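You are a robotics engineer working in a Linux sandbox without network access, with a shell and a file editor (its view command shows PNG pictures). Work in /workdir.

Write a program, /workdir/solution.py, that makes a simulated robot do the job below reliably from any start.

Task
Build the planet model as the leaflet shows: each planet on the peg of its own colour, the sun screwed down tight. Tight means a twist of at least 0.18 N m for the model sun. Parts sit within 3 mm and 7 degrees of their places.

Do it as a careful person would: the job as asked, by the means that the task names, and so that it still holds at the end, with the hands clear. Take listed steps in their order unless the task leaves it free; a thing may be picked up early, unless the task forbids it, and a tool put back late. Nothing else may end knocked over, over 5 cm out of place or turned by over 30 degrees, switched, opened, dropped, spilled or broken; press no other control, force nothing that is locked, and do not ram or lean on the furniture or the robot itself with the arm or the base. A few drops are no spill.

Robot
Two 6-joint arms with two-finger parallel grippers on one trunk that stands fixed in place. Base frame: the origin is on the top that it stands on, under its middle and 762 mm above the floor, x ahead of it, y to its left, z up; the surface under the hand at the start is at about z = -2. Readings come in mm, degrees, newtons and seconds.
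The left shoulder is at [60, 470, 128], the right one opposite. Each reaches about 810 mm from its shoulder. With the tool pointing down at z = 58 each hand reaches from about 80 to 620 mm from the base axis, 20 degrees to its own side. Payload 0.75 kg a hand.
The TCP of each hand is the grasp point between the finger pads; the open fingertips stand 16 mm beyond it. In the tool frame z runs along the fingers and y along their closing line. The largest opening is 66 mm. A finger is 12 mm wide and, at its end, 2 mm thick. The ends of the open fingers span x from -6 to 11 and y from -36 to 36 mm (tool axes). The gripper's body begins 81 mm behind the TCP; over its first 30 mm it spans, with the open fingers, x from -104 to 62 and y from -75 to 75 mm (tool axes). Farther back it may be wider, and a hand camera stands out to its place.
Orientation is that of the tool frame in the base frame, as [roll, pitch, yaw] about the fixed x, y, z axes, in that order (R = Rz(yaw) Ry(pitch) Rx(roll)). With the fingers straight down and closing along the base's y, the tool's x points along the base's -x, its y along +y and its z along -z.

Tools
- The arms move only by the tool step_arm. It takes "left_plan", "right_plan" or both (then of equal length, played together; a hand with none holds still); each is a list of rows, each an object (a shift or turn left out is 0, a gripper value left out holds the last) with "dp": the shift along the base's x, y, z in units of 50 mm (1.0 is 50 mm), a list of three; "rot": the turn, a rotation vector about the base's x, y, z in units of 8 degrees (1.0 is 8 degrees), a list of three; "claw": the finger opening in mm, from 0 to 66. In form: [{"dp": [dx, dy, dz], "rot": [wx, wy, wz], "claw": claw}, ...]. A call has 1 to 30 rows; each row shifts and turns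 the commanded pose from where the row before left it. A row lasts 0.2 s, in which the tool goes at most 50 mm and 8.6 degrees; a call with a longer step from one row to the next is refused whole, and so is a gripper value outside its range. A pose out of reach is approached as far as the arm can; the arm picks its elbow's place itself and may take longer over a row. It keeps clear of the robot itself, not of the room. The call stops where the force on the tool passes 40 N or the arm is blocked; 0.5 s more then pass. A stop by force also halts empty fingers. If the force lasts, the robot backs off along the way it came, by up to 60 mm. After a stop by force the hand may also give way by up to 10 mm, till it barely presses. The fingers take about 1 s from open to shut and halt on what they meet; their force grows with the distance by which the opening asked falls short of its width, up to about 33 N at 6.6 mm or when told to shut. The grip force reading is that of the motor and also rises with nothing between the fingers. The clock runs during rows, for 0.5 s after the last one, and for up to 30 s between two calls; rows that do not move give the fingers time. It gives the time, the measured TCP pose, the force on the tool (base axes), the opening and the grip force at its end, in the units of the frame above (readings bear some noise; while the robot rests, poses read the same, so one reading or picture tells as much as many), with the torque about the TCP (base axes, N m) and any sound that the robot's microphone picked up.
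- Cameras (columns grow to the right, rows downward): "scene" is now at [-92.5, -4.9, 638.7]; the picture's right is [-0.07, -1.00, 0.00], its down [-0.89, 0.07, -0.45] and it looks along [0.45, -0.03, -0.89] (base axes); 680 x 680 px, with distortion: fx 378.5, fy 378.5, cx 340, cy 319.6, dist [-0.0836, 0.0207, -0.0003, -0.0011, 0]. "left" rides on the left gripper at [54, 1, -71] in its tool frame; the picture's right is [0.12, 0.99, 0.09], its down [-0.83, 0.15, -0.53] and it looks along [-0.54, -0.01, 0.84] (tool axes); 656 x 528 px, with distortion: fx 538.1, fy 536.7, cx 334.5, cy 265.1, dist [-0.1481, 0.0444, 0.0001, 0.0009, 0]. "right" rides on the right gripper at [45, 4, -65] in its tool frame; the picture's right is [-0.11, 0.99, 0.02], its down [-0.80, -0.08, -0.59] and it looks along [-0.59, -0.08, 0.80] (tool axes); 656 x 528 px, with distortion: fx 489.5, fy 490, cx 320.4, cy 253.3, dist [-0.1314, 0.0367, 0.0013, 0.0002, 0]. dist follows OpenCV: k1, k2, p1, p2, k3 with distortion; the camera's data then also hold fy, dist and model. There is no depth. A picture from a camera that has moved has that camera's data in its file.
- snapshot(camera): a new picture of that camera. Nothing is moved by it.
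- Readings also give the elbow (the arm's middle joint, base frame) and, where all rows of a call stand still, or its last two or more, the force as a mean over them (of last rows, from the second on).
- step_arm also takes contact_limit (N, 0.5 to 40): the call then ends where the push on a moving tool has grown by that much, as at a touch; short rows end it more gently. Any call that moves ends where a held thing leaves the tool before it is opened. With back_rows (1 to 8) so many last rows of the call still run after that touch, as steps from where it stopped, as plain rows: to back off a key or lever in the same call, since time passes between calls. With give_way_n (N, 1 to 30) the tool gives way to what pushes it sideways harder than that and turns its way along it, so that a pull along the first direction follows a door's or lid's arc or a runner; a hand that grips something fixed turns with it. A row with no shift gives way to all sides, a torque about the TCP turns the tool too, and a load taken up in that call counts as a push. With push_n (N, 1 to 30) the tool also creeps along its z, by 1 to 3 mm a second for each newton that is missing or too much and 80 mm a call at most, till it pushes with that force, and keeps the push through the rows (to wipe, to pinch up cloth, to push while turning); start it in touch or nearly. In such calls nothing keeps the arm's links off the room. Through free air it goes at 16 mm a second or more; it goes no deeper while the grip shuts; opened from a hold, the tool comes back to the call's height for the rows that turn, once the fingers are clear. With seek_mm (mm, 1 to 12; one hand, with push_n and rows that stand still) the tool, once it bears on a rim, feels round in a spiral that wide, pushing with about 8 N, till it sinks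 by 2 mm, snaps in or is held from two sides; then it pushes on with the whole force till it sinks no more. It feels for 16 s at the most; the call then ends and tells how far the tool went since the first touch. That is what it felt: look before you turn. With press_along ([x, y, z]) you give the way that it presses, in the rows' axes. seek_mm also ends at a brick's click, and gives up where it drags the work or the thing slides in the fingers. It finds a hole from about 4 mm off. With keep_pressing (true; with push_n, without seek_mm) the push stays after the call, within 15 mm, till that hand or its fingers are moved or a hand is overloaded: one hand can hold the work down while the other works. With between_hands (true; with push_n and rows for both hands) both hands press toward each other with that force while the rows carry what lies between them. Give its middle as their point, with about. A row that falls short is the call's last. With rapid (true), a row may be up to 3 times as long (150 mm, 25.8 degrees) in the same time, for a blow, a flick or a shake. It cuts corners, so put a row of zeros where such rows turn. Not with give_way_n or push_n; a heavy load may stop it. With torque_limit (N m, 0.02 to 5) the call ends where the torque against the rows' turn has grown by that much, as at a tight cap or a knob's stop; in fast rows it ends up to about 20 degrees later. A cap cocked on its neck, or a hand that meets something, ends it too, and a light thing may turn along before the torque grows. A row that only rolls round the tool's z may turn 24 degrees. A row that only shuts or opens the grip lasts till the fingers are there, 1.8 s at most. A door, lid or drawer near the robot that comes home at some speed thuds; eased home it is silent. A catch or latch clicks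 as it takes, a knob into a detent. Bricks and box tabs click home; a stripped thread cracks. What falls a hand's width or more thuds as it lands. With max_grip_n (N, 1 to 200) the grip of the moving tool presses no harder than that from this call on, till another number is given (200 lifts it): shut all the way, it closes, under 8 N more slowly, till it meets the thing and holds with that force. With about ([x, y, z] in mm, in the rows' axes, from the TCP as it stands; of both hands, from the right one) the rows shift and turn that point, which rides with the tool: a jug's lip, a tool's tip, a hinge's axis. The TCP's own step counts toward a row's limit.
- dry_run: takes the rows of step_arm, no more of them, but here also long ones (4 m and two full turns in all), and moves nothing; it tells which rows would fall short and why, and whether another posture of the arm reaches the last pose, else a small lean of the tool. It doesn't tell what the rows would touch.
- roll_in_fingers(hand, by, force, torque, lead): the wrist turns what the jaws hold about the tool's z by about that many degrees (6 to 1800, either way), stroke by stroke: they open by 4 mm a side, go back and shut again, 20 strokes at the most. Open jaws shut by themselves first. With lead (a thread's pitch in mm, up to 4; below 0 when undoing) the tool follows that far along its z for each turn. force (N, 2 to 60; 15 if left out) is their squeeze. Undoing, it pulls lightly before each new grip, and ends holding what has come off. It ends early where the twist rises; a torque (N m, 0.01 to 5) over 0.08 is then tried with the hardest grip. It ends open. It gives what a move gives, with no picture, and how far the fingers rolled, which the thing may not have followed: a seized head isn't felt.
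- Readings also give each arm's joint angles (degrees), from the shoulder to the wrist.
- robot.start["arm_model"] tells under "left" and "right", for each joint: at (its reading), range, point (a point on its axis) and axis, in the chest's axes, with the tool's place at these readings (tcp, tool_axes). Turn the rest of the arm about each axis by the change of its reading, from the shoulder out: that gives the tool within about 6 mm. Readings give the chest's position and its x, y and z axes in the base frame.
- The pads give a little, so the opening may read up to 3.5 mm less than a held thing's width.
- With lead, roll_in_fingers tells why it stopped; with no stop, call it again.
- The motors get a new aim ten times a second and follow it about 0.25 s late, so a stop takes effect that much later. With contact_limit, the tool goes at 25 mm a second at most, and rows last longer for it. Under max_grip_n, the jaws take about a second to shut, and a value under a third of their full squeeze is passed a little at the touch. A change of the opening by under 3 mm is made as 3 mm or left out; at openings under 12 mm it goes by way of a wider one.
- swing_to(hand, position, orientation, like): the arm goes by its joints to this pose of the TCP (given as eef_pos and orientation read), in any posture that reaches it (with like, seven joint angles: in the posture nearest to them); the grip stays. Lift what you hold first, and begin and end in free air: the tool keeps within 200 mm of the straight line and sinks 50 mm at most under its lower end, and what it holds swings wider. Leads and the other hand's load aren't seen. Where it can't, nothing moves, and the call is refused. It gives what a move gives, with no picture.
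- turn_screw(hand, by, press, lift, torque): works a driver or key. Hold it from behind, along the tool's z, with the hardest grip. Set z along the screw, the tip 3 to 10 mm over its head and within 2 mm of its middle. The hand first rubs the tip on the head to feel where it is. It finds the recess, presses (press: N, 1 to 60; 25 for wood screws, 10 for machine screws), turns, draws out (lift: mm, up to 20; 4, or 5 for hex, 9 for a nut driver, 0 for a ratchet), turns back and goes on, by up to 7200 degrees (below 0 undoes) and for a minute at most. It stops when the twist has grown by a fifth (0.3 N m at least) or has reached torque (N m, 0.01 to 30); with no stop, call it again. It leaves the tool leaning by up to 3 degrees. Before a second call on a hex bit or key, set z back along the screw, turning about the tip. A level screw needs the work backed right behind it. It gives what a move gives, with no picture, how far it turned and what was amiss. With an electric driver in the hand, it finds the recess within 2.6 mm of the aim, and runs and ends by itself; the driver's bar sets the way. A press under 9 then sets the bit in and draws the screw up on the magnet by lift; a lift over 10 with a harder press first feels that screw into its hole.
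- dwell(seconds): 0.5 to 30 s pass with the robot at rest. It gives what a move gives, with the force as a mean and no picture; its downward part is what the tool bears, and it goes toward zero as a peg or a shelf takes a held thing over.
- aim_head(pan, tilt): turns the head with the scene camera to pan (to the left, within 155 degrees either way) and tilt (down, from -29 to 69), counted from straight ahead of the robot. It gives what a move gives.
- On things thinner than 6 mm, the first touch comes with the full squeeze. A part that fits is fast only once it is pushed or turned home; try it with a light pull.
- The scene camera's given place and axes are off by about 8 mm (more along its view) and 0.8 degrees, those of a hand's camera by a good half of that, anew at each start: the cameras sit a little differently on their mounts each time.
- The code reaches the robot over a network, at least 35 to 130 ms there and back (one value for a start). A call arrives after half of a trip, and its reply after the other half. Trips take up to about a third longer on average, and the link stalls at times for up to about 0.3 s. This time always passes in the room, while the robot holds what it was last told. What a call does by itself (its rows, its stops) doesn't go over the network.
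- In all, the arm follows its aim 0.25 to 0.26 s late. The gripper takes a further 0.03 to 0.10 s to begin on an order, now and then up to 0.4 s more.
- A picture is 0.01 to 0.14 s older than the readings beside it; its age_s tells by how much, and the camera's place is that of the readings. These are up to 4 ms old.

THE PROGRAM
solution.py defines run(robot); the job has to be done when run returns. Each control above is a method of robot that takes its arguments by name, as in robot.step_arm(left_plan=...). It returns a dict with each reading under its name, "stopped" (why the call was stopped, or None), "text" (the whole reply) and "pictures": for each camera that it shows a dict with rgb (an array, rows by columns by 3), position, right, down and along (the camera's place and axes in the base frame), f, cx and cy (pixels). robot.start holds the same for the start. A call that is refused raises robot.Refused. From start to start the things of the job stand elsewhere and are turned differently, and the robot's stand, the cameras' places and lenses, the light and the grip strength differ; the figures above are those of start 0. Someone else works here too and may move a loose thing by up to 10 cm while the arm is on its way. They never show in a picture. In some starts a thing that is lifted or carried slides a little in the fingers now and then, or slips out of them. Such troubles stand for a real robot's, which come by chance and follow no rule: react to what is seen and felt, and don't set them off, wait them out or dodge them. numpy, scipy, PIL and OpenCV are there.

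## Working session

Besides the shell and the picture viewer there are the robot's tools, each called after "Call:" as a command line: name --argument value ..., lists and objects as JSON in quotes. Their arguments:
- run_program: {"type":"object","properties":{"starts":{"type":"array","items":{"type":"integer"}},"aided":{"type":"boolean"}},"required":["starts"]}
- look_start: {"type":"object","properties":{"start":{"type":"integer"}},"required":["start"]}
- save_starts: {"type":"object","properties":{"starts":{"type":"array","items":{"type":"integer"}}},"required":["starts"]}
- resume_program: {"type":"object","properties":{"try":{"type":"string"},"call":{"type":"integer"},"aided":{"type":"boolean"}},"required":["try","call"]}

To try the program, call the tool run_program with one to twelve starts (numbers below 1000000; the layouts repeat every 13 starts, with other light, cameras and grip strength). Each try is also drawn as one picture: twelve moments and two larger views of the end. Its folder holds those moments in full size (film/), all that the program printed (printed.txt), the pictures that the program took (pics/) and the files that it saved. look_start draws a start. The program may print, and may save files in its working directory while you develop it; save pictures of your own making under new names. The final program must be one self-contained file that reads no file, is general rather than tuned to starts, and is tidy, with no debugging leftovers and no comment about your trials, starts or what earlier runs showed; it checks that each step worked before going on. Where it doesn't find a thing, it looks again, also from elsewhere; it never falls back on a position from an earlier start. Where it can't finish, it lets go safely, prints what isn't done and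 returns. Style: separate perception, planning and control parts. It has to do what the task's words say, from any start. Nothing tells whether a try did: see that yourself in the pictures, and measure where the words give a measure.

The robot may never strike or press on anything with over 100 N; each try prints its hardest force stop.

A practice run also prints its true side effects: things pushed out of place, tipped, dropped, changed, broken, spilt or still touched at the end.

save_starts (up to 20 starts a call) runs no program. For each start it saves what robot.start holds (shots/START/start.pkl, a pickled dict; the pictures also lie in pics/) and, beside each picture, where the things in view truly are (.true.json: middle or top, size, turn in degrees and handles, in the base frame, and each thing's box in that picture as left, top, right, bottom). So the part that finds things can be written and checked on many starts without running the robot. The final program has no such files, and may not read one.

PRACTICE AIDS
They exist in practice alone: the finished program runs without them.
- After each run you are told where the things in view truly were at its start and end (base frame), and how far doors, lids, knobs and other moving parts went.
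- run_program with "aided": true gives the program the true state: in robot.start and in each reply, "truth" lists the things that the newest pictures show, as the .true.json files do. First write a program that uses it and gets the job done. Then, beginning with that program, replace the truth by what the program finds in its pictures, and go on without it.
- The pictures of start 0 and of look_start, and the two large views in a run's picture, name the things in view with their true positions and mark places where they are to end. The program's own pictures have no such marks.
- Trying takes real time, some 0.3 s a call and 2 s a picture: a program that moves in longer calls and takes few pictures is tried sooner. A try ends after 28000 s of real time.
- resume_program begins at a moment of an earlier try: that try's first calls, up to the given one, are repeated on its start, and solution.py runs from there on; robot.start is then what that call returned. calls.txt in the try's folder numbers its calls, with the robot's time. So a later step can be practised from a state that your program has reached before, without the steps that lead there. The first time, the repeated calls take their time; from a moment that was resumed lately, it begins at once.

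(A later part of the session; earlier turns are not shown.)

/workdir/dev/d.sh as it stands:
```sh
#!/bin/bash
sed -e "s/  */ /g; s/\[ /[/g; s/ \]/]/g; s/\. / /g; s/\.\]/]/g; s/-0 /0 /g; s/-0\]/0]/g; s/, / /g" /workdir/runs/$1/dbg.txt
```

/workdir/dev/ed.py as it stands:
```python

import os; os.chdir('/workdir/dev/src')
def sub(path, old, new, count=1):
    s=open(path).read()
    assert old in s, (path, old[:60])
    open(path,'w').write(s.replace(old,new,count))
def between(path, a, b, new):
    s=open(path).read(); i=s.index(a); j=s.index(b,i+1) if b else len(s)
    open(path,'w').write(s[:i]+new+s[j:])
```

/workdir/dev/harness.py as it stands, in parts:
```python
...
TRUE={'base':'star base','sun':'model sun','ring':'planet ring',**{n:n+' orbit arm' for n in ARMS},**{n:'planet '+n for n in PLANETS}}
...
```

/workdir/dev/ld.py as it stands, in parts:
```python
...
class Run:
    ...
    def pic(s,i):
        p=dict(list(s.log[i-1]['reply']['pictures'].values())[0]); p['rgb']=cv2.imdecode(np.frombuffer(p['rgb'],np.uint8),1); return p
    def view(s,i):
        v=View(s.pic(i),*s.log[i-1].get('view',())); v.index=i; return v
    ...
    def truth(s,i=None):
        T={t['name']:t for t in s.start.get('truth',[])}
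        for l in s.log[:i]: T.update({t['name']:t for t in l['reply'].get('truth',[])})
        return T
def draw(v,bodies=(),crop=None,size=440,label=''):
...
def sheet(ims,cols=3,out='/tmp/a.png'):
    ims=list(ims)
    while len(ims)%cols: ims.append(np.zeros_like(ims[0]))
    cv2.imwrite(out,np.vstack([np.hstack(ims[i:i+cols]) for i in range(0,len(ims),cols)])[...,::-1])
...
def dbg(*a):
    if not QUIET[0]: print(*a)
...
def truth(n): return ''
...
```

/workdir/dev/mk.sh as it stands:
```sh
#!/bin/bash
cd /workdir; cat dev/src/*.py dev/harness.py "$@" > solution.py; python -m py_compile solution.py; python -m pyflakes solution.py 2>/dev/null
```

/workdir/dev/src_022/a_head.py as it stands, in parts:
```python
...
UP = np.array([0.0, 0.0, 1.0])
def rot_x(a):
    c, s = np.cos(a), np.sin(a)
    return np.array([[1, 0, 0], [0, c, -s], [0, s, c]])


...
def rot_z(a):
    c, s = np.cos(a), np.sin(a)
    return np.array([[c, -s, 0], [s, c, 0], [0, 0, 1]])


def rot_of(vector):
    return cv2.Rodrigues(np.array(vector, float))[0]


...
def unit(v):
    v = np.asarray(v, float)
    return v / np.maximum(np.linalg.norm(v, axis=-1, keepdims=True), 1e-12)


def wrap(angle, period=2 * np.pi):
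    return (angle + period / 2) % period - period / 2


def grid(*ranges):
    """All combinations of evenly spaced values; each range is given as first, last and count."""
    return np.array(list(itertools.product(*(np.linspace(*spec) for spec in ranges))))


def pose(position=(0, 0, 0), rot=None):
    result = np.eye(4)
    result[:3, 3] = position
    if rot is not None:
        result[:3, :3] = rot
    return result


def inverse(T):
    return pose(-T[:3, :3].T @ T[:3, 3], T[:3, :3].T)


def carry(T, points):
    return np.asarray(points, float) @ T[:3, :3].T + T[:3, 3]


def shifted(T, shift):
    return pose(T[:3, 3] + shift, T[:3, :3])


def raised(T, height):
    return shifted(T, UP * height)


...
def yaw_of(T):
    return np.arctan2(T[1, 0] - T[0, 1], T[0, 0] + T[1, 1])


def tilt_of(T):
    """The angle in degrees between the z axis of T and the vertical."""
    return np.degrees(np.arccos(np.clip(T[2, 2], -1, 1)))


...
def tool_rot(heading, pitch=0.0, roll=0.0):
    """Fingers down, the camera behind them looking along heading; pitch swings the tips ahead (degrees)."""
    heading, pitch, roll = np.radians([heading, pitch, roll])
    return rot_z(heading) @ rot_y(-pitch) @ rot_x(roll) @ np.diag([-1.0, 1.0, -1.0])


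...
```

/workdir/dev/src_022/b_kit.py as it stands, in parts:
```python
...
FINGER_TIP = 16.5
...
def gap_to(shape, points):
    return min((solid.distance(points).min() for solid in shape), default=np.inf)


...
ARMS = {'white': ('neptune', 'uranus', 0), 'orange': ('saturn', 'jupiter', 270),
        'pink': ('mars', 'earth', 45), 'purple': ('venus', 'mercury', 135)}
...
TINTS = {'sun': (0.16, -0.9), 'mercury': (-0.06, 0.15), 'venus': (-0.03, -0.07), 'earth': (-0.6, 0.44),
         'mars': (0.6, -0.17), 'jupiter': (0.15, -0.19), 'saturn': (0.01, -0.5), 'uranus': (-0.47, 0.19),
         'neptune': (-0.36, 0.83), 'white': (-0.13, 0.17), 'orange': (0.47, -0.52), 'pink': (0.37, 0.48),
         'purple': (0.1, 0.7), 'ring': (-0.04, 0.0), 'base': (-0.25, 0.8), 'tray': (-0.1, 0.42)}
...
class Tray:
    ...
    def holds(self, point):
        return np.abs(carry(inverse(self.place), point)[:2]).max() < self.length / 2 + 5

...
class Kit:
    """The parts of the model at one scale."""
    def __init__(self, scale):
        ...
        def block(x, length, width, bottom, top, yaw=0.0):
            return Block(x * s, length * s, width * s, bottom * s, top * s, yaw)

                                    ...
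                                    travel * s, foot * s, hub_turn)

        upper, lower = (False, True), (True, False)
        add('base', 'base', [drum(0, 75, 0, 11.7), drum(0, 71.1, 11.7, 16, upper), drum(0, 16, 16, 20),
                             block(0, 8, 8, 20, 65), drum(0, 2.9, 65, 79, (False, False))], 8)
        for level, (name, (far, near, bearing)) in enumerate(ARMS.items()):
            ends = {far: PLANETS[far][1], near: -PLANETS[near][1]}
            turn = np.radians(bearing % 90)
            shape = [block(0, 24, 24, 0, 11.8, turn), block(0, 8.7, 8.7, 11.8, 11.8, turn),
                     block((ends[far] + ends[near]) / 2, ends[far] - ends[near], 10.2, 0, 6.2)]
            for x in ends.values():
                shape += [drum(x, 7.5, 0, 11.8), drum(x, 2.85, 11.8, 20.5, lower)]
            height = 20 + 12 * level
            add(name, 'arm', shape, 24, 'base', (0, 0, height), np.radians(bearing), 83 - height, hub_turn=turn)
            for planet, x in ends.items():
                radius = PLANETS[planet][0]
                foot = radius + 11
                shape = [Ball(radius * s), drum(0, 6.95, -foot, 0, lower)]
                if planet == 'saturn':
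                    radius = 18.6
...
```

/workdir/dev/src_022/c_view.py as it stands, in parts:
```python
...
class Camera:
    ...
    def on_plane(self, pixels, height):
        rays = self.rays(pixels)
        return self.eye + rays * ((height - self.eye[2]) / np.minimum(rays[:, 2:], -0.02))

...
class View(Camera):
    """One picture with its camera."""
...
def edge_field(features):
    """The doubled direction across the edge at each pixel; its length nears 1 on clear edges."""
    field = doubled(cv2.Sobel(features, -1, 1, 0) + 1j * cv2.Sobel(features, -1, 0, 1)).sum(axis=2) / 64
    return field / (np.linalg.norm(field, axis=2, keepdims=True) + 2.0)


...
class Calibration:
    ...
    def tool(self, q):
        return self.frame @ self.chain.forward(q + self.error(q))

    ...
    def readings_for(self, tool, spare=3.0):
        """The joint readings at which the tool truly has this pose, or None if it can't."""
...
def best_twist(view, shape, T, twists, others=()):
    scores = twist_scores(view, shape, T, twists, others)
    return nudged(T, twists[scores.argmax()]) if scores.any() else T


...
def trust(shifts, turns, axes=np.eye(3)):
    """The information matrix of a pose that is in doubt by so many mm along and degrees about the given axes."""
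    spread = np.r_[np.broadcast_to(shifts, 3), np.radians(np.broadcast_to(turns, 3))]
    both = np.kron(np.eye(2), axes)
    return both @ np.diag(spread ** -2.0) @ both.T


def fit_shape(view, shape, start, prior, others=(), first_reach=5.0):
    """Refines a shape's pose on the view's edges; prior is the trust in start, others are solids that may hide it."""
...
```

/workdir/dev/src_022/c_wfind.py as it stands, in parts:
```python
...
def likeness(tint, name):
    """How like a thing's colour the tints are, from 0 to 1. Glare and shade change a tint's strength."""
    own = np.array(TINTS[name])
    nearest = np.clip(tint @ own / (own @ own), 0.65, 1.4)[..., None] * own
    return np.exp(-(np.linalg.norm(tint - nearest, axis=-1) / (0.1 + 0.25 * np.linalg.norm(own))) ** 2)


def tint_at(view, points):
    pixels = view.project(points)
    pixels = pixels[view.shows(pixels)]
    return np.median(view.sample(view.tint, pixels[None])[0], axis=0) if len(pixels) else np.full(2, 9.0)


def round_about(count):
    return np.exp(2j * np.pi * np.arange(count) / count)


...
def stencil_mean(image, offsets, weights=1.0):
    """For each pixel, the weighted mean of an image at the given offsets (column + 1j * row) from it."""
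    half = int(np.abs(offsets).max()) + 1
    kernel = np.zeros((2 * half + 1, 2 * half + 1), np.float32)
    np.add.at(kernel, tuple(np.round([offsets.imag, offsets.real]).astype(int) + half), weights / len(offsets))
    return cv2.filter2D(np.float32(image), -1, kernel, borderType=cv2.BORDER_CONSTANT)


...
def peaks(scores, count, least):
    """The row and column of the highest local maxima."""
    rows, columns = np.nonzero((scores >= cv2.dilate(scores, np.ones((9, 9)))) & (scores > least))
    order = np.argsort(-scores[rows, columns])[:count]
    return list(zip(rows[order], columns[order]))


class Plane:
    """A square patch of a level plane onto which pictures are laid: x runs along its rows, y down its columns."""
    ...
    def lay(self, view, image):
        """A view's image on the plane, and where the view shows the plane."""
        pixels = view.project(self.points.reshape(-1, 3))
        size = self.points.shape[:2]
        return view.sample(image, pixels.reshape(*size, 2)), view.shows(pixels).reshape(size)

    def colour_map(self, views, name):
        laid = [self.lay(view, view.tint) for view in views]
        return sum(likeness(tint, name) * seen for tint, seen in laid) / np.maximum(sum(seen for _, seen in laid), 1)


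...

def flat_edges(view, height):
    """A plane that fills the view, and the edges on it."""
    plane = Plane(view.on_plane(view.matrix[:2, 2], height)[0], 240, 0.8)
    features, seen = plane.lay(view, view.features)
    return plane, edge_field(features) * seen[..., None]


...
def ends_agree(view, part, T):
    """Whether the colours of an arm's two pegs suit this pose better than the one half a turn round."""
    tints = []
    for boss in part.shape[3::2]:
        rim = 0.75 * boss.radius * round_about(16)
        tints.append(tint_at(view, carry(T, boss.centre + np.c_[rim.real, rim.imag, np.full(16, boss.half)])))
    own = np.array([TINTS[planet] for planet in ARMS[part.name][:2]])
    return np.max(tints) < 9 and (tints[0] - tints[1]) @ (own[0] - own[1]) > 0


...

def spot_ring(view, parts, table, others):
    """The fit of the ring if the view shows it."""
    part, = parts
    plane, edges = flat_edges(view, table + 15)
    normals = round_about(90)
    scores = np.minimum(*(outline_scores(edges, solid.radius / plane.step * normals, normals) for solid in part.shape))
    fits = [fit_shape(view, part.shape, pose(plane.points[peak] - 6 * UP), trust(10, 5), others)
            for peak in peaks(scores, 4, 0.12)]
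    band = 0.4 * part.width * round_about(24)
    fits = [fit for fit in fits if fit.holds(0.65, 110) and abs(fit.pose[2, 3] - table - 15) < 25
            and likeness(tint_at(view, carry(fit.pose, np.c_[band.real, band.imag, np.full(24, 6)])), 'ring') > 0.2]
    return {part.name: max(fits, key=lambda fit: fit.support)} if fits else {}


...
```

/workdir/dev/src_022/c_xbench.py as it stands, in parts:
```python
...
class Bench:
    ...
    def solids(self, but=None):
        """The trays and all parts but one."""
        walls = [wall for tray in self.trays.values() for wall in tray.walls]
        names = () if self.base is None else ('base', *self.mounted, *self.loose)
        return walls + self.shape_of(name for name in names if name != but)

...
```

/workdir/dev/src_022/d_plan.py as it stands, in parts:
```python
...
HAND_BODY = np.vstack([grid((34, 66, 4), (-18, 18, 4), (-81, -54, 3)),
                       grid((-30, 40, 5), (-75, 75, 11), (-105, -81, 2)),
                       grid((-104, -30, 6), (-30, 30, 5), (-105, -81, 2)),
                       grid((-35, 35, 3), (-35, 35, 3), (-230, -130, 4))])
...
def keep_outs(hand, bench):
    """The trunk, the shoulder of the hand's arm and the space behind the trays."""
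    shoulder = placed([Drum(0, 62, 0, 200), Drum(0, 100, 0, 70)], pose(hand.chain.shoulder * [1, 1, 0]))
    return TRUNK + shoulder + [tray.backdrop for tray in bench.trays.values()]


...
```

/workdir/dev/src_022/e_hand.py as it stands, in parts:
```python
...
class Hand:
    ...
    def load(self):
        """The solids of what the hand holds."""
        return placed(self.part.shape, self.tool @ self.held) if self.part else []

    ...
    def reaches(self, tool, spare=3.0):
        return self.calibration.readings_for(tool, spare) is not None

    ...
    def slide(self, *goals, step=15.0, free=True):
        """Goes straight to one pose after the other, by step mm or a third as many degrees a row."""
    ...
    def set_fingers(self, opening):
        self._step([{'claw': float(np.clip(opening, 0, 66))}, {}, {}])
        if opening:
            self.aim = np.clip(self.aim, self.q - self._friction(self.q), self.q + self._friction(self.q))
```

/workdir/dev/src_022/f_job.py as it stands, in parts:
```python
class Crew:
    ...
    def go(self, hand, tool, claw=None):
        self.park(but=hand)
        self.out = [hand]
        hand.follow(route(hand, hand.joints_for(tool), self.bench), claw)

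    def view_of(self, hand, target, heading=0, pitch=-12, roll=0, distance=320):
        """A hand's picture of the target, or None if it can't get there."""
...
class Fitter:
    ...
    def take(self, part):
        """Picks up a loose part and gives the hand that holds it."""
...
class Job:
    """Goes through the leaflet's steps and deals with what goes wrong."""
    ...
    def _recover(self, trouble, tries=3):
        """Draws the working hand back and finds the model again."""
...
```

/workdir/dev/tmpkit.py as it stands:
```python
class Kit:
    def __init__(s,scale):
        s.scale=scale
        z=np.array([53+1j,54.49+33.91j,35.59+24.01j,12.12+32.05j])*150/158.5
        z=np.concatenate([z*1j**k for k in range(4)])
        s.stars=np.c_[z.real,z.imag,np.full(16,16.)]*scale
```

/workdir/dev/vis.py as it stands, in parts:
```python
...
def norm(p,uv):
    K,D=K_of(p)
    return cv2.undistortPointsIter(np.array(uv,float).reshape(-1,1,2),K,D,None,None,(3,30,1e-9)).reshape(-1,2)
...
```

```bash
cd /workdir; cat > /tmp/e.py <<'E'
exec(open('/workdir/dev/ed.py').read())
sub('b_kit.py','''            shape = [block(0, 24, 24, 0, 11.8, turn), block(0, 8.7, 8.7, 11.8, 11.8, turn),
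                     block((ends[far] + ends[near]) / 2, ends[far] - ends[near], 10.2, 0, 6.2)]
''','''            shape = [block(0, 24, 24, 0, 11.8, turn),
                     block((ends[far] + ends[near]) / 2, ends[far] - ends[near], 10.2, 0.2, 6.2),
                     block(0, 8.7, 8.7, 0, 0, turn), block(0, 8.7, 8.7, 11.8, 11.8, turn)]
''')
sub('c_wfind.py','part.shape[3::2]','part.shape[4::2]')
E
python /tmp/e.py
cat > dev/t_arm.py <<'E'
exec(open('/workdir/dev/ld.py').read())
import re,sys
# collect the views in which arms were spotted, with what was found
out=[]
for d in sorted(glob.glob('/workdir/runs/0[12][0-9]_*')):
    n=os.path.basename(d)
    if int(n[:3])<14 or not os.path.exists(d+'/log.pkl'): continue
    txt=open(d+'/dbg.txt').read()
    hits=re.findall(r'\[(\d+)\]\s+fit spot (white|orange|pink|purple) \[([^\]]*)\] ([\d.]+)',txt)
    if not hits: continue
    r=Run(n); S=r.notes['states'][0]
    for i in sorted({int(h[0]) for h in hits}):
        p=r.pic(i); T=r.truth(i)
        out.append(dict(run=n,i=i,pic=p,view=r.log[i-1]['view'],scale=S['scale'],table=S['table'],trays=S['trays'],base=S['base'],
            old={h[1]:(np.array(h[2].split(),float),float(h[3])) for h in hits if int(h[0])==i},truth={k:T.get(k+' orbit arm') for k in ARMS}))
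print(len(out)); pickle.dump(out,open('/tmp/armviews.pkl','wb'))
E
python dev/t_arm.py
```

```text
39
```

```bash
cd /workdir; cat > /tmp/v.py <<'E'
exec(open('/workdir/dev/ld.py').read())
D=pickle.load(open('/tmp/armviews.pkl','rb'))
print([(k,d['run'],d['i'],len(d['old'])) for k,d in enumerate(D)])
ims=[]
for d in [d for d in D if 'white' in d['old']][::3][:8]:
    v=View(d['pic'],*d['view'])
    m=(likeness(v.tint,'white')*255).astype(np.uint8)
    ims.append(cv2.resize(v.rgb[::-1,::-1],(400,322))); ims.append(cv2.resize(np.dstack([m]*3)[::-1,::-1],(400,322)))
sheet(ims,4)
E
python /tmp/v.py
```

```text
[(0, '014_start0', 62, 4), (1, '014_start11', 60, 3), (2, '014_start11', 62, 1), (3, '014_start11', 64, 1), (4, '014_start5', 60, 4), (5, '014_start5', 153, 1), (6, '014_start7', 60, 4), (7, '019_start1', 66, 3), (8, '019_start1', 70, 1), (9, '019_start1', 109, 1), (10, '019_start1', 143, 1), (11, '019_start1', 147, 2), (12, '019_start2', 60, 4), (13, '019_start3', 58, 4), (14, '019_start4', 60, 4), (15, '020_start45', 62, 3), (16, '020_start45', 64, 3), (17, '020_start45', 66, 2), (18, '020_start45', 68, 2), (19, '020_start45', 108, 3), (20, '020_start47', 58, 4), (21, '020_start48', 62, 4), (22, '020_start49', 64, 4), (23, '021_start52', 62, 4), (24, '021_start57', 58, 4), (25, '021_start59', 62, 4), (26, '021_start62', 68, 4), (27, '021_start63', 58, 4), (28, '021_start63', 78, 1), (29, '021_start63', 197, 1), (30, '021_start63', 208, 1), (31, '021_start64', 62, 4), (32, '022_start61', 58, 4), (33, '022_start61', 152, 1), (34, '022_start61', 219, 1), (35, '022_start68', 62, 4), (36, '022_start70', 58, 4), (37, '022_start75', 60, 4), (38, '022_start76', 58, 4)]
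```

View /tmp/a.png

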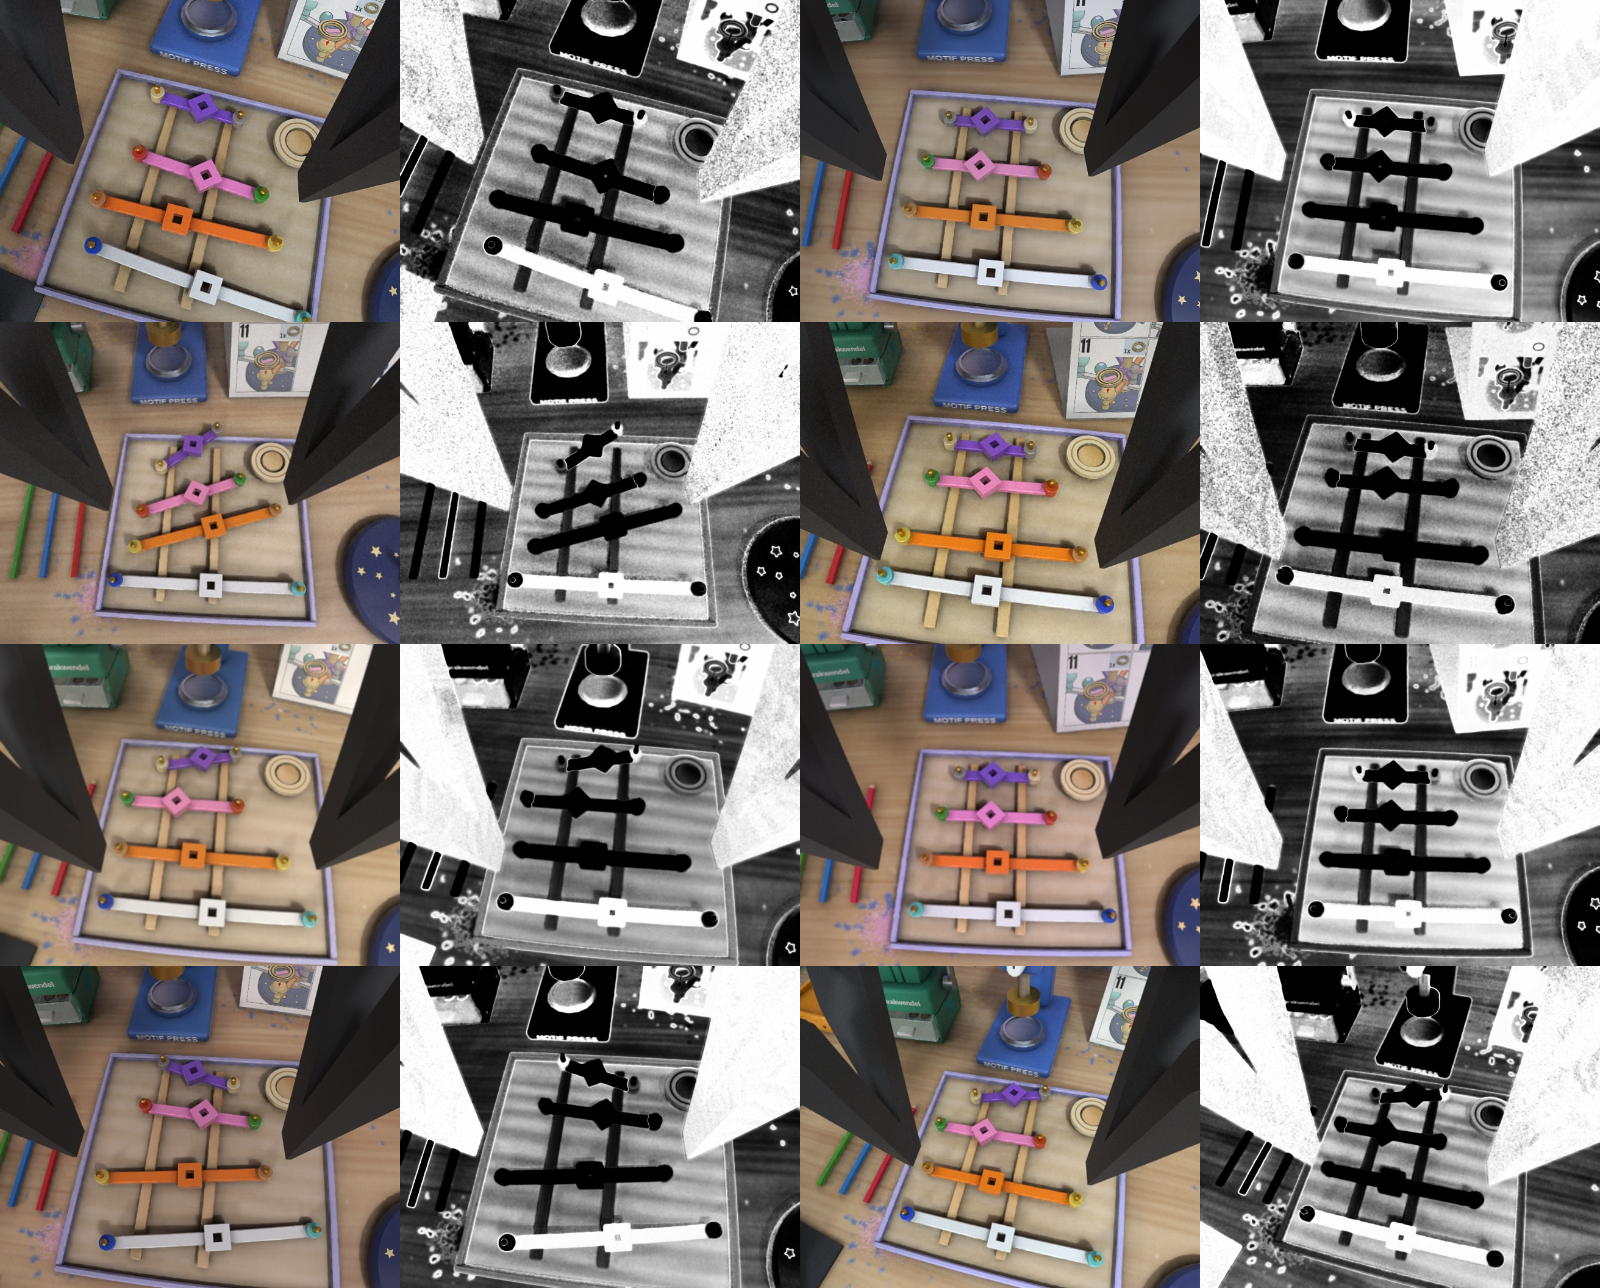

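```bash
cd /workdir; cat > /tmp/e.py <<'E'
exec(open('/workdir/dev/ed.py').read())
between('c_wfind.py','def flat_edges','def spot_ring','''def plane_in(view, height, step):
    """A level plane that fills the view."""
    return Plane(view.on_plane(view.matrix[:2, 2], height)[0], 240, step)


def fit_arm(view, part, T, others):
    """Fits an arm whose bar lies about on the right line of the picture; its distance and slope are searched."""
    sight, bar = unit(T[:3, 3] - view.eye), T[:3, 0]
    across = unit(np.cross(sight, bar))
    still = np.zeros(3)
    onto_line = grid((-5, 5, 13), (-0.06, 0.06, 13)) @ [np.r_[across, still], np.r_[still, sight]]
    along_line = (grid((-9, 9, 15), (-28, 14, 7), (-0.44, 0.44, 11))
                  @ [np.r_[bar, still], np.r_[sight, still], np.r_[still, across]])
    for twists in (onto_line, along_line, onto_line / 2):
        T = best_twist(view, part.shape, T, twists, others)
    T = fit_shape(view, part.shape, T, trust(8, 6), others, 9.0).pose
    return fit_shape(view, part.shape, T, trust(8, 6), others)


def ends_agree(view, part, T):
    """Whether the colours of an arm's two ends suit this pose better than the one half a turn round."""
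    side = np.sign(carry(inverse(T), view.eye)[2])
    tints = []
    for boss in part.shape[4::2]:
        rim = 0.75 * boss.radius * round_about(16)
        tints.append(tint_at(view, carry(T, boss.centre + np.c_[rim.real, rim.imag, np.full(16, 0.8 * side * boss.half)])))
    own = np.array([TINTS[planet] for planet in ARMS[part.name][:2]])
    return np.max(tints) < 9 and (tints[0] - tints[1]) @ (own[0] - own[1]) > 0


def spot_arms(view, parts, table, others):
    """The fits of the orbit arms that the view shows whole, on whichever side they lie. A bar shows as a stripe."""
    plane = plane_in(view, table + 13, 2)
    turns = round_about(120)[:60]
    found = {}
    for part in parts:
        bar, colour = part.shape[1], plane.colour_map([view], part.name) ** 2
        stripes = cv2.GaussianBlur(colour, (0, 0), 1) - cv2.GaussianBlur(colour, (0, 0), 7)
        line = np.linspace(-1, 1, 60) * (bar.half[0] - 6) / plane.step
        scores = np.array([stencil_mean(stripes, line * turn) for turn in turns])
        fits = []
        for roll, (row, column), way in itertools.product(np.radians([0, 90, -90, 140, -140, 45, -45, 180]),
                                                          peaks(scores.max(axis=0), 1, 0.2), (1, -1)):
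            rot = rot_z(np.angle(way * turns[scores[:, row, column].argmax()])) @ rot_x(roll)
            fit = fit_arm(view, part, pose(plane.points[row, column], rot) @ inverse(bar.place), others)
            dbg(part.name, round(scores[:, row, column].max(), 2), np.degrees(roll), way, round(fit.support, 2), fit.count, round(tilt_of(fit.pose)), ends_agree(view, part, fit.pose))
            if fit.holds(0.48, 150) and ends_agree(view, part, fit.pose):
                fits.append(fit)
        if fits:
            found[part.name] = max(fits, key=lambda fit: fit.support)
    return found


''')
sub('c_wfind.py','''    plane, edges = flat_edges(view, table + 15)
''','''    plane = plane_in(view, table + 15, 0.8)
    features, seen = plane.lay(view, view.features)
    edges = edge_field(features) * seen[..., None]
''')
E
python /tmp/e.py
cat > dev/t_arm2.py <<'E'
exec(open('/workdir/dev/ld.py').read())
import sys
D=pickle.load(open('/tmp/armviews.pkl','rb'))
L=[]
def dbg(*a): L.append(a)
for k in eval(sys.argv[1]):
    d=D[k]; v=View(d['pic'],*d['view']); kit=Kit(d['scale']); L.clear(); t=time.time()
    walls=[w for tr in d['trays'].values() for w in Tray(tr[0],tr[1],34).walls]
    f=spot_arms(v,[kit.parts[n] for n in ARMS],d['table'],walls)
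    s=f"{k} {d['run']} {d['i']} {time.time()-t:.0f}s"
    for n in ARMS:
        l=[a for a in L if a[0]==n]; o=d['old'].get(n)
        if not l and not o: continue
        s+=f" | {n[:2]} pk{l[0][1] if l else 0:.2f} old {o[1] if o else 0:.2f}"
        if n in f:
            T=f[n].pose; tt=tilt_of(T)
            rival=max([a[4] for a in l if abs(a[6]-tt)>30 and a[7]],default=0)
            s+=f" new {f[n].support:.2f}/{rival:.2f} t{tt:.0f}"
            if o:
                e=np.linalg.norm(T[:3,3]-o[0][:3]); dy=abs(np.degrees(wrap(yaw_of(T)-yaw_of(pose(rot=rot_of(o[0][3:]/57))))))
                if e>3 or dy>3: s+=f" !!e{e:.0f} y{dy:.0f}"
        else: s+=' NONE'
    print(s,flush=True)
E
export OMP_NUM_THREADS=1 OPENBLAS_NUM_THREADS=1; python dev/t_arm2.py "range(0,39,2)" > /tmp/o1 & python dev/t_arm2.py "range(1,39,2)" > /tmp/o2; wait; cat /tmp/o1 /tmp/o2 | sort -n
```

```text
0 014_start0 62 10s | wh pk0.38 old 0.70 new 0.74/0.69 t175 !!e12 y132 | or pk0.56 old 0.68 new 0.70/0.67 t177 !!e11 y0 | pi pk0.54 old 0.73 new 0.71/0.70 t2 | pu pk0.37 old 0.73 new 0.73/0.62 t2
1 014_start11 60 8s | wh pk0.34 old 0.72 new 0.77/0.72 t175 !!e11 y132 | pi pk0.52 old 0.68 new 0.68/0.56 t1 | pu pk0.45 old 0.70 NONE
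2 014_start11 62 7s | wh pk0.40 old 0.57 new 0.75/0.66 t175 !!e10 y108 | pi pk0.52 old 0.00 new 0.66/0.60 t2 | pu pk0.47 old 0.00 new 0.69/0.19 t91
3 014_start11 64 10s | wh pk0.26 old 0.00 NONE | or pk0.25 old 0.66 new 0.67/0.61 t1 | pi pk0.50 old 0.00 new 0.67/0.64 t1 | pu pk0.47 old 0.00 new 0.51/0.22 t65
4 014_start5 60 9s | wh pk0.32 old 0.73 new 0.78/0.75 t178 !!e11 y24 | or pk0.34 old 0.71 new 0.73/0.69 t2 | pi pk0.57 old 0.68 new 0.67/0.67 t2 | pu pk0.47 old 0.72 new 0.72/0.62 t1
5 014_start5 153 8s | wh pk0.31 old 0.00 NONE | pi pk0.58 old 0.67 new 0.71/0.67 t177 !!e11 y9 | pu pk0.44 old 0.00 new 0.71/0.58 t1
6 014_start7 60 11s | wh pk0.30 old 0.72 new 0.79/0.71 t180 !!e12 y26 | or pk0.37 old 0.67 new 0.68/0.66 t1 | pi pk0.54 old 0.69 new 0.69/0.65 t2 | pu pk0.42 old 0.71 new 0.63/0.59 t69 !!e103 y106
7 019_start1 66 9s | wh pk0.41 old 0.71 new 0.79/0.66 t178 !!e11 y10 | pi pk0.51 old 0.72 new 0.71/0.67 t2 | pu pk0.45 old 0.70 new 0.61/0.20 t65 !!e118 y100
8 019_start1 70 10s | wh pk0.35 old 0.00 new 0.55/0.28 t135 | or pk0.21 old 0.00 new 0.75/0.69 t2 | pi pk0.54 old 0.00 new 0.69/0.63 t1 | pu pk0.42 old 0.65 new 0.49/0.48 t111 !!e143 y91
9 019_start1 109 10s | wh pk0.27 old 0.00 NONE | or pk0.00 old 0.64 NONE | pi pk0.54 old 0.00 new 0.73/0.69 t2 | pu pk0.44 old 0.00 new 0.70/0.27 t56
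10 019_start1 143 11s | wh pk0.47 old 0.00 NONE | or pk0.25 old 0.00 NONE | pi pk0.33 old 0.00 NONE | pu pk0.45 old 0.76 new 0.65/0.56 t131 !!e145 y78
11 019_start1 147 11s | wh pk0.33 old 0.00 new 0.49/0.23 t115 | or pk0.27 old 0.66 new 0.52/0.52 t179 !!e11 y1 | pi pk0.48 old 0.71 new 0.67/0.58 t0 | pu pk0.40 old 0.00 new 0.66/0.26 t60
12 019_start2 60 13s | wh pk0.33 old 0.71 new 0.76/0.71 t176 !!e11 y7 | or pk0.32 old 0.61 new 0.68/0.60 t175 !!e11 y0 | pi pk0.56 old 0.70 new 0.70/0.69 t3 | pu pk0.39 old 0.74 new 0.72/0.59 t2
13 019_start3 58 10s | wh pk0.43 old 0.68 new 0.80/0.68 t176 !!e11 y4 | or pk0.55 old 0.73 new 0.72/0.70 t2 | pi pk0.57 old 0.72 new 0.74/0.73 t2 | pu pk0.49 old 0.71 new 0.59/0.17 t65 !!e114 y120
14 019_start4 60 10s | wh pk0.35 old 0.67 NONE | or pk0.35 old 0.69 new 0.69/0.68 t2 | pi pk0.56 old 0.69 new 0.69/0.64 t2 | pu pk0.43 old 0.67 new 0.68/0.56 t1
15 020_start45 62 12s | wh pk0.37 old 0.70 new 0.74/0.71 t178 !!e11 y1 | or pk0.26 old 0.00 new 0.76/0.66 t1 | pi pk0.53 old 0.69 new 0.69/0.62 t2 | pu pk0.49 old 0.72 new 0.66/0.18 t64 !!e109 y75
16 020_start45 64 9s | wh pk0.40 old 0.74 new 0.75/0.73 t178 !!e12 y1 | pi pk0.53 old 0.70 new 0.71/0.64 t1 | pu pk0.49 old 0.72 new 0.68/0.17 t130 !!e79 y26
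17 020_start45 66 13s | wh pk0.38 old 0.00 NONE | or pk0.31 old 0.00 new 0.78/0.65 t1 | pi pk0.52 old 0.67 new 0.68/0.63 t0 | pu pk0.47 old 0.71 NONE
18 020_start45 68 11s | wh pk0.41 old 0.00 new 0.58/0.14 t84 | or pk0.21 old 0.00 new 0.67/0.65 t177 | pi pk0.55 old 0.72 new 0.70/0.70 t176 !!e12 y1 | pu pk0.42 old 0.71 NONE
19 020_start45 108 10s | wh pk0.42 old 0.00 NONE | or pk0.22 old 0.71 new 0.69/0.62 t1 | pi pk0.54 old 0.78 new 0.72/0.67 t1 | pu pk0.44 old 0.72 NONE
20 020_start47 58 10s | wh pk0.35 old 0.71 new 0.75/0.70 t174 !!e11 y101 | or pk0.44 old 0.69 new 0.68/0.66 t2 | pi pk0.57 old 0.68 new 0.68/0.67 t2 | pu pk0.43 old 0.71 NONE
21 020_start48 62 10s | wh pk0.39 old 0.65 new 0.71/0.64 t178 !!e11 y4 | or pk0.38 old 0.69 new 0.71/0.63 t3 | pi pk0.55 old 0.65 new 0.65/0.61 t3 | pu pk0.38 old 0.62 new 0.61/0.48 t1
22 020_start49 64 10s | wh pk0.37 old 0.70 NONE | or pk0.25 old 0.70 new 0.71/0.69 t176 !!e11 y12 | pi pk0.56 old 0.59 new 0.60/0.59 t176 !!e11 y3 | pu pk0.37 old 0.66 new 0.66/0.54 t2
23 021_start52 62 10s | wh pk0.34 old 0.68 new 0.81/0.67 t176 !!e12 y170 | or pk0.54 old 0.63 new 0.69/0.66 t175 !!e11 y2 | pi pk0.56 old 0.69 new 0.70/0.67 t0 | pu pk0.40 old 0.66 NONE
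24 021_start57 58 9s | wh pk0.37 old 0.61 new 0.63/0.30 t78 !!e370 y121 | or pk0.53 old 0.62 new 0.68/0.61 t174 !!e11 y4 | pi pk0.48 old 0.55 new 0.62/0.55 t175 !!e11 y2 | pu pk0.49 old 0.60 new 0.61/0.53 t1
25 021_start59 62 9s | wh pk0.31 old 0.70 new 0.63/0.19 t121 !!e197 y32 | or pk0.27 old 0.69 new 0.74/0.71 t1 | pi pk0.54 old 0.70 new 0.70/0.69 t2 | pu pk0.41 old 0.71 new 0.71/0.62 t2
26 021_start62 68 10s | wh pk0.39 old 0.64 new 0.78/0.63 t175 !!e11 y2 | or pk0.44 old 0.64 new 0.67/0.64 t176 !!e11 y8 | pi pk0.57 old 0.64 new 0.64/0.62 t2 | pu pk0.49 old 0.70 NONE
27 021_start63 58 11s | wh pk0.37 old 0.68 new 0.80/0.67 t175 !!e11 y117 | or pk0.53 old 0.73 new 0.73/0.71 t1 | pi pk0.55 old 0.70 new 0.69/0.64 t1 | pu pk0.42 old 0.65 new 0.65/0.54 t1
28 021_start63 78 7s | wh pk0.49 old 0.73 new 0.72/0.65 t1 | pi pk0.25 old 0.00 NONE | pu pk0.29 old 0.00 new 0.68/0.65 t137
29 021_start63 197 5s | wh pk0.40 old 0.00 new 0.53/0.35 t128 | pu pk0.39 old 0.63 new 0.63/0.56 t2
30 021_start63 208 7s | wh pk0.39 old 0.00 NONE | pu pk0.40 old 0.65 new 0.66/0.52 t1
31 021_start64 62 11s | wh pk0.33 old 0.69 new 0.77/0.69 t175 !!e11 y5 | or pk0.47 old 0.64 new 0.63/0.62 t5 | pi pk0.57 old 0.65 new 0.66/0.65 t176 !!e11 y21 | pu pk0.45 old 0.64 NONE
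32 022_start61 58 10s | wh pk0.34 old 0.65 new 0.72/0.66 t178 !!e11 y6 | or pk0.26 old 0.74 new 0.73/0.64 t2 | pi pk0.54 old 0.67 new 0.67/0.64 t3 | pu pk0.37 old 0.65 new 0.65/0.55 t1
33 022_start61 152 9s | wh pk0.47 old 0.00 new 0.58/0.51 t1 | pi pk0.44 old 0.58 new 0.68/0.57 t141 !!e11 y8 | pu pk0.35 old 0.00 NONE
34 022_start61 219 10s | wh pk0.40 old 0.00 NONE | or pk0.34 old 0.00 NONE | pi pk0.47 old 0.51 new 0.68/0.38 t179 !!e14 y56 | pu pk0.36 old 0.00 new 0.74/0.17 t110
35 022_start68 62 10s | wh pk0.42 old 0.70 new 0.74/0.69 t178 !!e11 y11 | or pk0.47 old 0.76 new 0.76/0.66 t1 | pi pk0.56 old 0.69 new 0.69/0.65 t1 | pu pk0.36 old 0.66 new 0.59/0.24 t65 !!e114 y113
36 022_start70 58 11s | wh pk0.33 old 0.66 NONE | or pk0.47 old 0.70 new 0.71/0.62 t2 | pi pk0.52 old 0.66 new 0.67/0.64 t2 | pu pk0.42 old 0.62 new 0.63/0.53 t1
37 022_start75 60 9s | wh pk0.31 old 0.73 new 0.69/0.38 t83 !!e367 y49 | or pk0.57 old 0.63 new 0.67/0.63 t175 !!e11 y10 | pi pk0.57 old 0.59 new 0.60/0.57 t2 | pu pk0.44 old 0.65 new 0.64/0.56 t2
38 022_start76 58 10s | wh pk0.32 old 0.64 new 0.77/0.64 t176 !!e11 y144 | or pk0.35 old 0.70 new 0.70/0.65 t1 | pi pk0.56 old 0.72 new 0.72/0.67 t2 | pu pk0.44 old 0.73 new 0.55/0.24 t65 !!e115 y72
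```

```bash
cd /workdir; cp dev/src/c_wfind.py /tmp/c_wfind_new.py; cp dev/src_022/c_wfind.py dev/src/; sed -i 's/part.shape\[3::2\]/part.shape[4::2]/' dev/src/c_wfind.py
cat > dev/x_drop.py <<'E'

def _drop(j, name, spot, rolls, rng):
    b=j.bench; part=b.kit.parts[name]; hand=j.fitter.take(part); best=None
    for roll in rolls:
        for h in range(70,200,10):
            for yaw in rng.permutation(np.arange(0,360,10)):
                for sgn in (1,-1):
                    T=pose([*spot,b.table+h],rot_z(np.radians(yaw))@rot_x(np.radians(roll*sgn)))@inverse(hand.held)
                    q=hand.calibration.readings_for(T,6)
                    if q is None: continue
                    body=carry(T,HAND_BODY)
                    if body[:,2].min()<b.table+40 or gap_to(b.solids()+keep_outs(hand,b),body)<25 or body[:,0].max()>450 or abs(q[3])>2.2: continue
                    best=T; break
                if best is not None: break
            if best is not None: break
        if best is not None: break
    dbg('DROP',name,roll,h,yaw)
    j.crew.go(hand,best); hand.part=None; hand.set_fingers(66)
    q=hand.q.copy(); j.crew.robot.dwell(seconds=1)
    hand.slide(shifted(hand.tool,-hand.tool[:3,2]*[40,40,0]+30*UP),step=30) if hand.reaches(shifted(hand.tool,-hand.tool[:3,2]*[40,40,0]+30*UP)) else None
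    return hand
def _build(j):
    rng=np.random.default_rng(int(j.crew.robot.start['t']*10))
    spots=rng.permutation([(110,220),(370,20),(90,130),(260,200)][:3]).tolist()
    for name in ARMS:
        spot=(270,220) if name=='pink' else spots.pop()
        try:
            hand=_drop(j,name,spot,(110,100,90,75,60),rng)
            for m in ((0,-12,0,320),(55,-12,0,320),(-55,-12,0,320),(-60,-5,0,220),(60,-5,0,220)):
                v=j.crew.view_of(hand,np.array([*spot,10.]),*m)
            dbg('LIES',truth(name))
        except Trouble as t: dbg('TROUBLE',t); j._recover(t)
Job.build=_build
E
dev/mk.sh dev/x_drop.py; python - <<'E'
import pickle
D=pickle.load(open('/tmp/armviews.pkl','rb')); print(D[33]['truth']['pink'])
E
```

```text
{'name': 'pink orbit arm', 'centre': [358.0, 56.0, 8.0], 'size': [136.0, 33.0, 22.0], 'yaw': -96.0, 'tilt': 138, 'foot_top_z': [-14.0, 30.0]}
```

Call:
resume_program --try "022_start75" --call 62 --aided true

```text
start 75: the program ran to its end; ended at 273 s after 82 calls; force stops 0; side effects: none; picture: runs/023_start75/film.png
truly, at the start (base frame, mm): star base middle [331.0, -76.0, 31.0], turned -117.0 degrees; white orbit arm middle [234.0, 205.0, 17.0], turned 93.0 degrees; orange orbit arm middle [288.0, 227.0, 17.0], turned -81.0 degrees; pink orbit arm middle [353.0, 217.0, 17.0], turned -80.0 degrees; purple orbit arm middle [402.0, 239.0, 17.0], turned 93.0 degrees; planet mercury middle [244.0, -458.0, 11.0], turned -78.0 degrees; planet venus middle [322.0, -415.0, 12.0], turned -150.0 degrees; planet earth middle [318.0, -297.0, 13.0], turned -68.0 degrees; planet mars middle [383.0, -331.0, 12.0], turned 38.0 degrees; planet jupiter middle [329.0, -374.0, 20.0], turned 78.0 degrees;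 planet saturn middle [257.0, -366.0, 17.0], turned 36.0 degrees; planet uranus middle [223.0, -326.0, 15.0], turned 34.0 degrees; planet neptune middle [387.0, -268.0, 15.0], turned 97.0 degrees; planet ring middle [409.0, 127.0, 11.0], turned -78.0 degrees; model sun middle [387.0, -399.0, 30.0], turned -52.0 degrees; parts tray middle [319.0, 210.0, 2.0], turned -87.0 degrees
truly, at the end (base frame, mm): star base middle [208.0, -20.0, 31.0], turned -132.0 degrees; white orbit arm middle [110.0, 135.0, 3.0], turned -130.0 degrees; orange orbit arm middle [368.0, 217.0, 11.0], turned -105.0 degrees; pink orbit arm middle [351.0, 218.0, 17.0], turned -68.0 degrees; purple orbit arm middle [133.0, 312.0, 3.0], turned -116.0 degrees; planet mercury middle [244.0, -458.0, 11.0], turned -78.0 degrees; planet venus middle [322.0, -415.0, 12.0], turned -150.0 degrees; planet earth middle [318.0, -297.0, 13.0], turned -68.0 degrees; planet mars middle [383.0, -331.0, 12.0], turned 38.0 degrees; planet jupiter middle [329.0, -374.0, 20.0], turned 78.0 degrees; planet saturn middle [257.0, -366.0, 17.0], turned 36.0 degrees; planet uranus middle [223.0, -326.0, 15.0], turned 34.0 degrees; planet neptune middle [387.0, -268.0, 15.0], turned 97.0 degrees; planet ring middle [409.0, 127.0, 11.0], turned -78.0 degrees; model sun middle [387.0, -399.0, 30.0], turned -52.0 degrees; blunt pencil middle [296.0, 425.0, -4.0], turned 93.0 degrees
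Trying again: the pink is not as it was.
Not done: white, orange, pink, purple, sun, mercury, venus, earth, mars, jupiter, saturn, uranus, neptune, ring.
```

```bash
cd /workdir; dev/d.sh 023_start75 | grep -E "DROP|LIES|TROUBLE|ROBOT|END"; cat > /tmp/v.py <<'E'
exec(open('/workdir/dev/ld.py').read())
import re
r=Run('023_start75')
ids=[int(x)-8 for x in re.findall(r'\[(\d+)\] LIES',open(r.dir+'/dbg.txt').read())]
sheet([draw(r.view(i+k),size=400) for i in ids for k in (0,6,8)],3)
E
python /tmp/v.py
```

```text
[11] DROP white 110 160 230
[14] ROBOT step_arm ['heard: thud']
[26] LIES <white [110 135 3] y-130 t0>
[36] DROP orange 110 160 80
[51] LIES <orange [369 217 11] y-105 t132>
[53] TROUBLE the pink is not as it was
[53] TROUBLE the pink is not as it was
[67] DROP purple 110 160 290
[81] LIES <purple [133 312 3] y-116 t0>
[82] END 272.8 real 298 cpu 11
```

View /tmp/a.png

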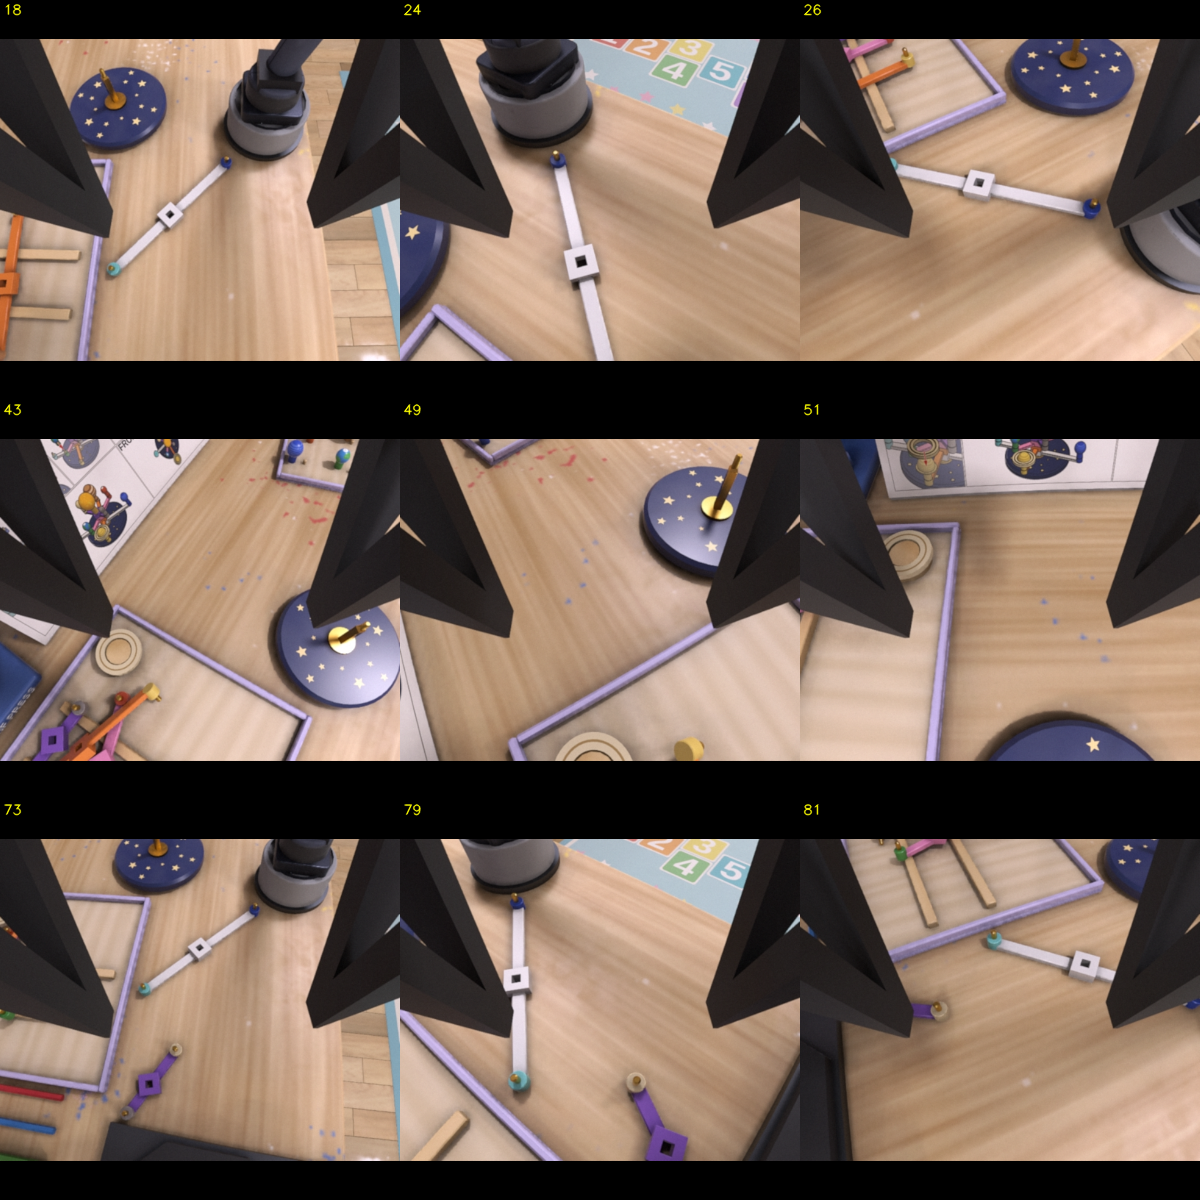

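```bash
cd /workdir; cat > dev/x_dropf.py <<'E'

_flat=flat_grips
def _odd_grips(part, at, table):
    for heading in ((90,270) if not part.hub_turn else (0,90,180,270)):
        for pitch in (40,30,20):
            rot = tool_rot(heading + np.degrees(part.hub_turn), pitch); lean = np.sin(np.radians(pitch))
            yield (40-pitch)*0.5, at @ pose((6.8 + 5 * abs(lean)) * UP - rot @ [3.5 + 3 * lean, 0, FINGER_TIP], rot)
def _drop(j, name, spot, rng, pitches=(-85,-75,-65,85,75,65)):
    global flat_grips
    b=j.bench; part=b.kit.parts[name]
    flat_grips=_odd_grips
    try: hand=j.fitter.take(part)
    finally: flat_grips=_flat
    def options():
        for pitch in pitches:
            for h in range(60,130,10):
                for yaw in rng.permutation(np.arange(0,360,10)):
                    T=pose([*spot,b.table+h],tool_rot(yaw,pitch))
                    q=hand.calibration.readings_for(T,6)
                    if q is None or not hand.reaches(raised(T,60)): continue
                    body=carry(T,HAND_BODY)
                    if min(body[:,2].min(),carry(T@hand.held,part.surface)[:,2].min())<b.table+18 or gap_to(b.solids()+keep_outs(hand,b),body)<20 or body[:,0].max()>450 or abs(q[3])>2.2: continue
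                    yield T,pitch,h,yaw
    T,*what=next(options())
    dbg('DROP',name,what,tilt_of(T@hand.held))
    j.crew.go(hand,raised(T,50)); hand.slide(T); hand.part=None; hand.set_fingers(66)
    hand.slide(raised(T,60),step=30)
    return hand
E
cat > dev/x_drop.py <<'E'
def _build(j):
    rng=np.random.default_rng(int(j.crew.robot.start['t']*10))
    for name,spot in zip(ARMS,[(100,170),(370,10),(260,200),(110,290)]):
        try:
            hand=_drop(j,name,spot,rng)
            for m in ((0,-12,0,320),(55,-12,0,320),(-55,-12,0,320),(-60,-5,0,240),(60,-5,0,240)):
                v=j.crew.view_of(hand,np.array([*spot,10.]),*m)
                spot=_TRUTH[TRUE[name]]['centre'][:2]
            dbg('LIES',truth(name))
        except Trouble as t: dbg('TROUBLE',t); j._recover(t)
Job.build=_build
E
dev/mk.sh dev/x_dropf.py dev/x_drop.py
```

```text
(no output)
```

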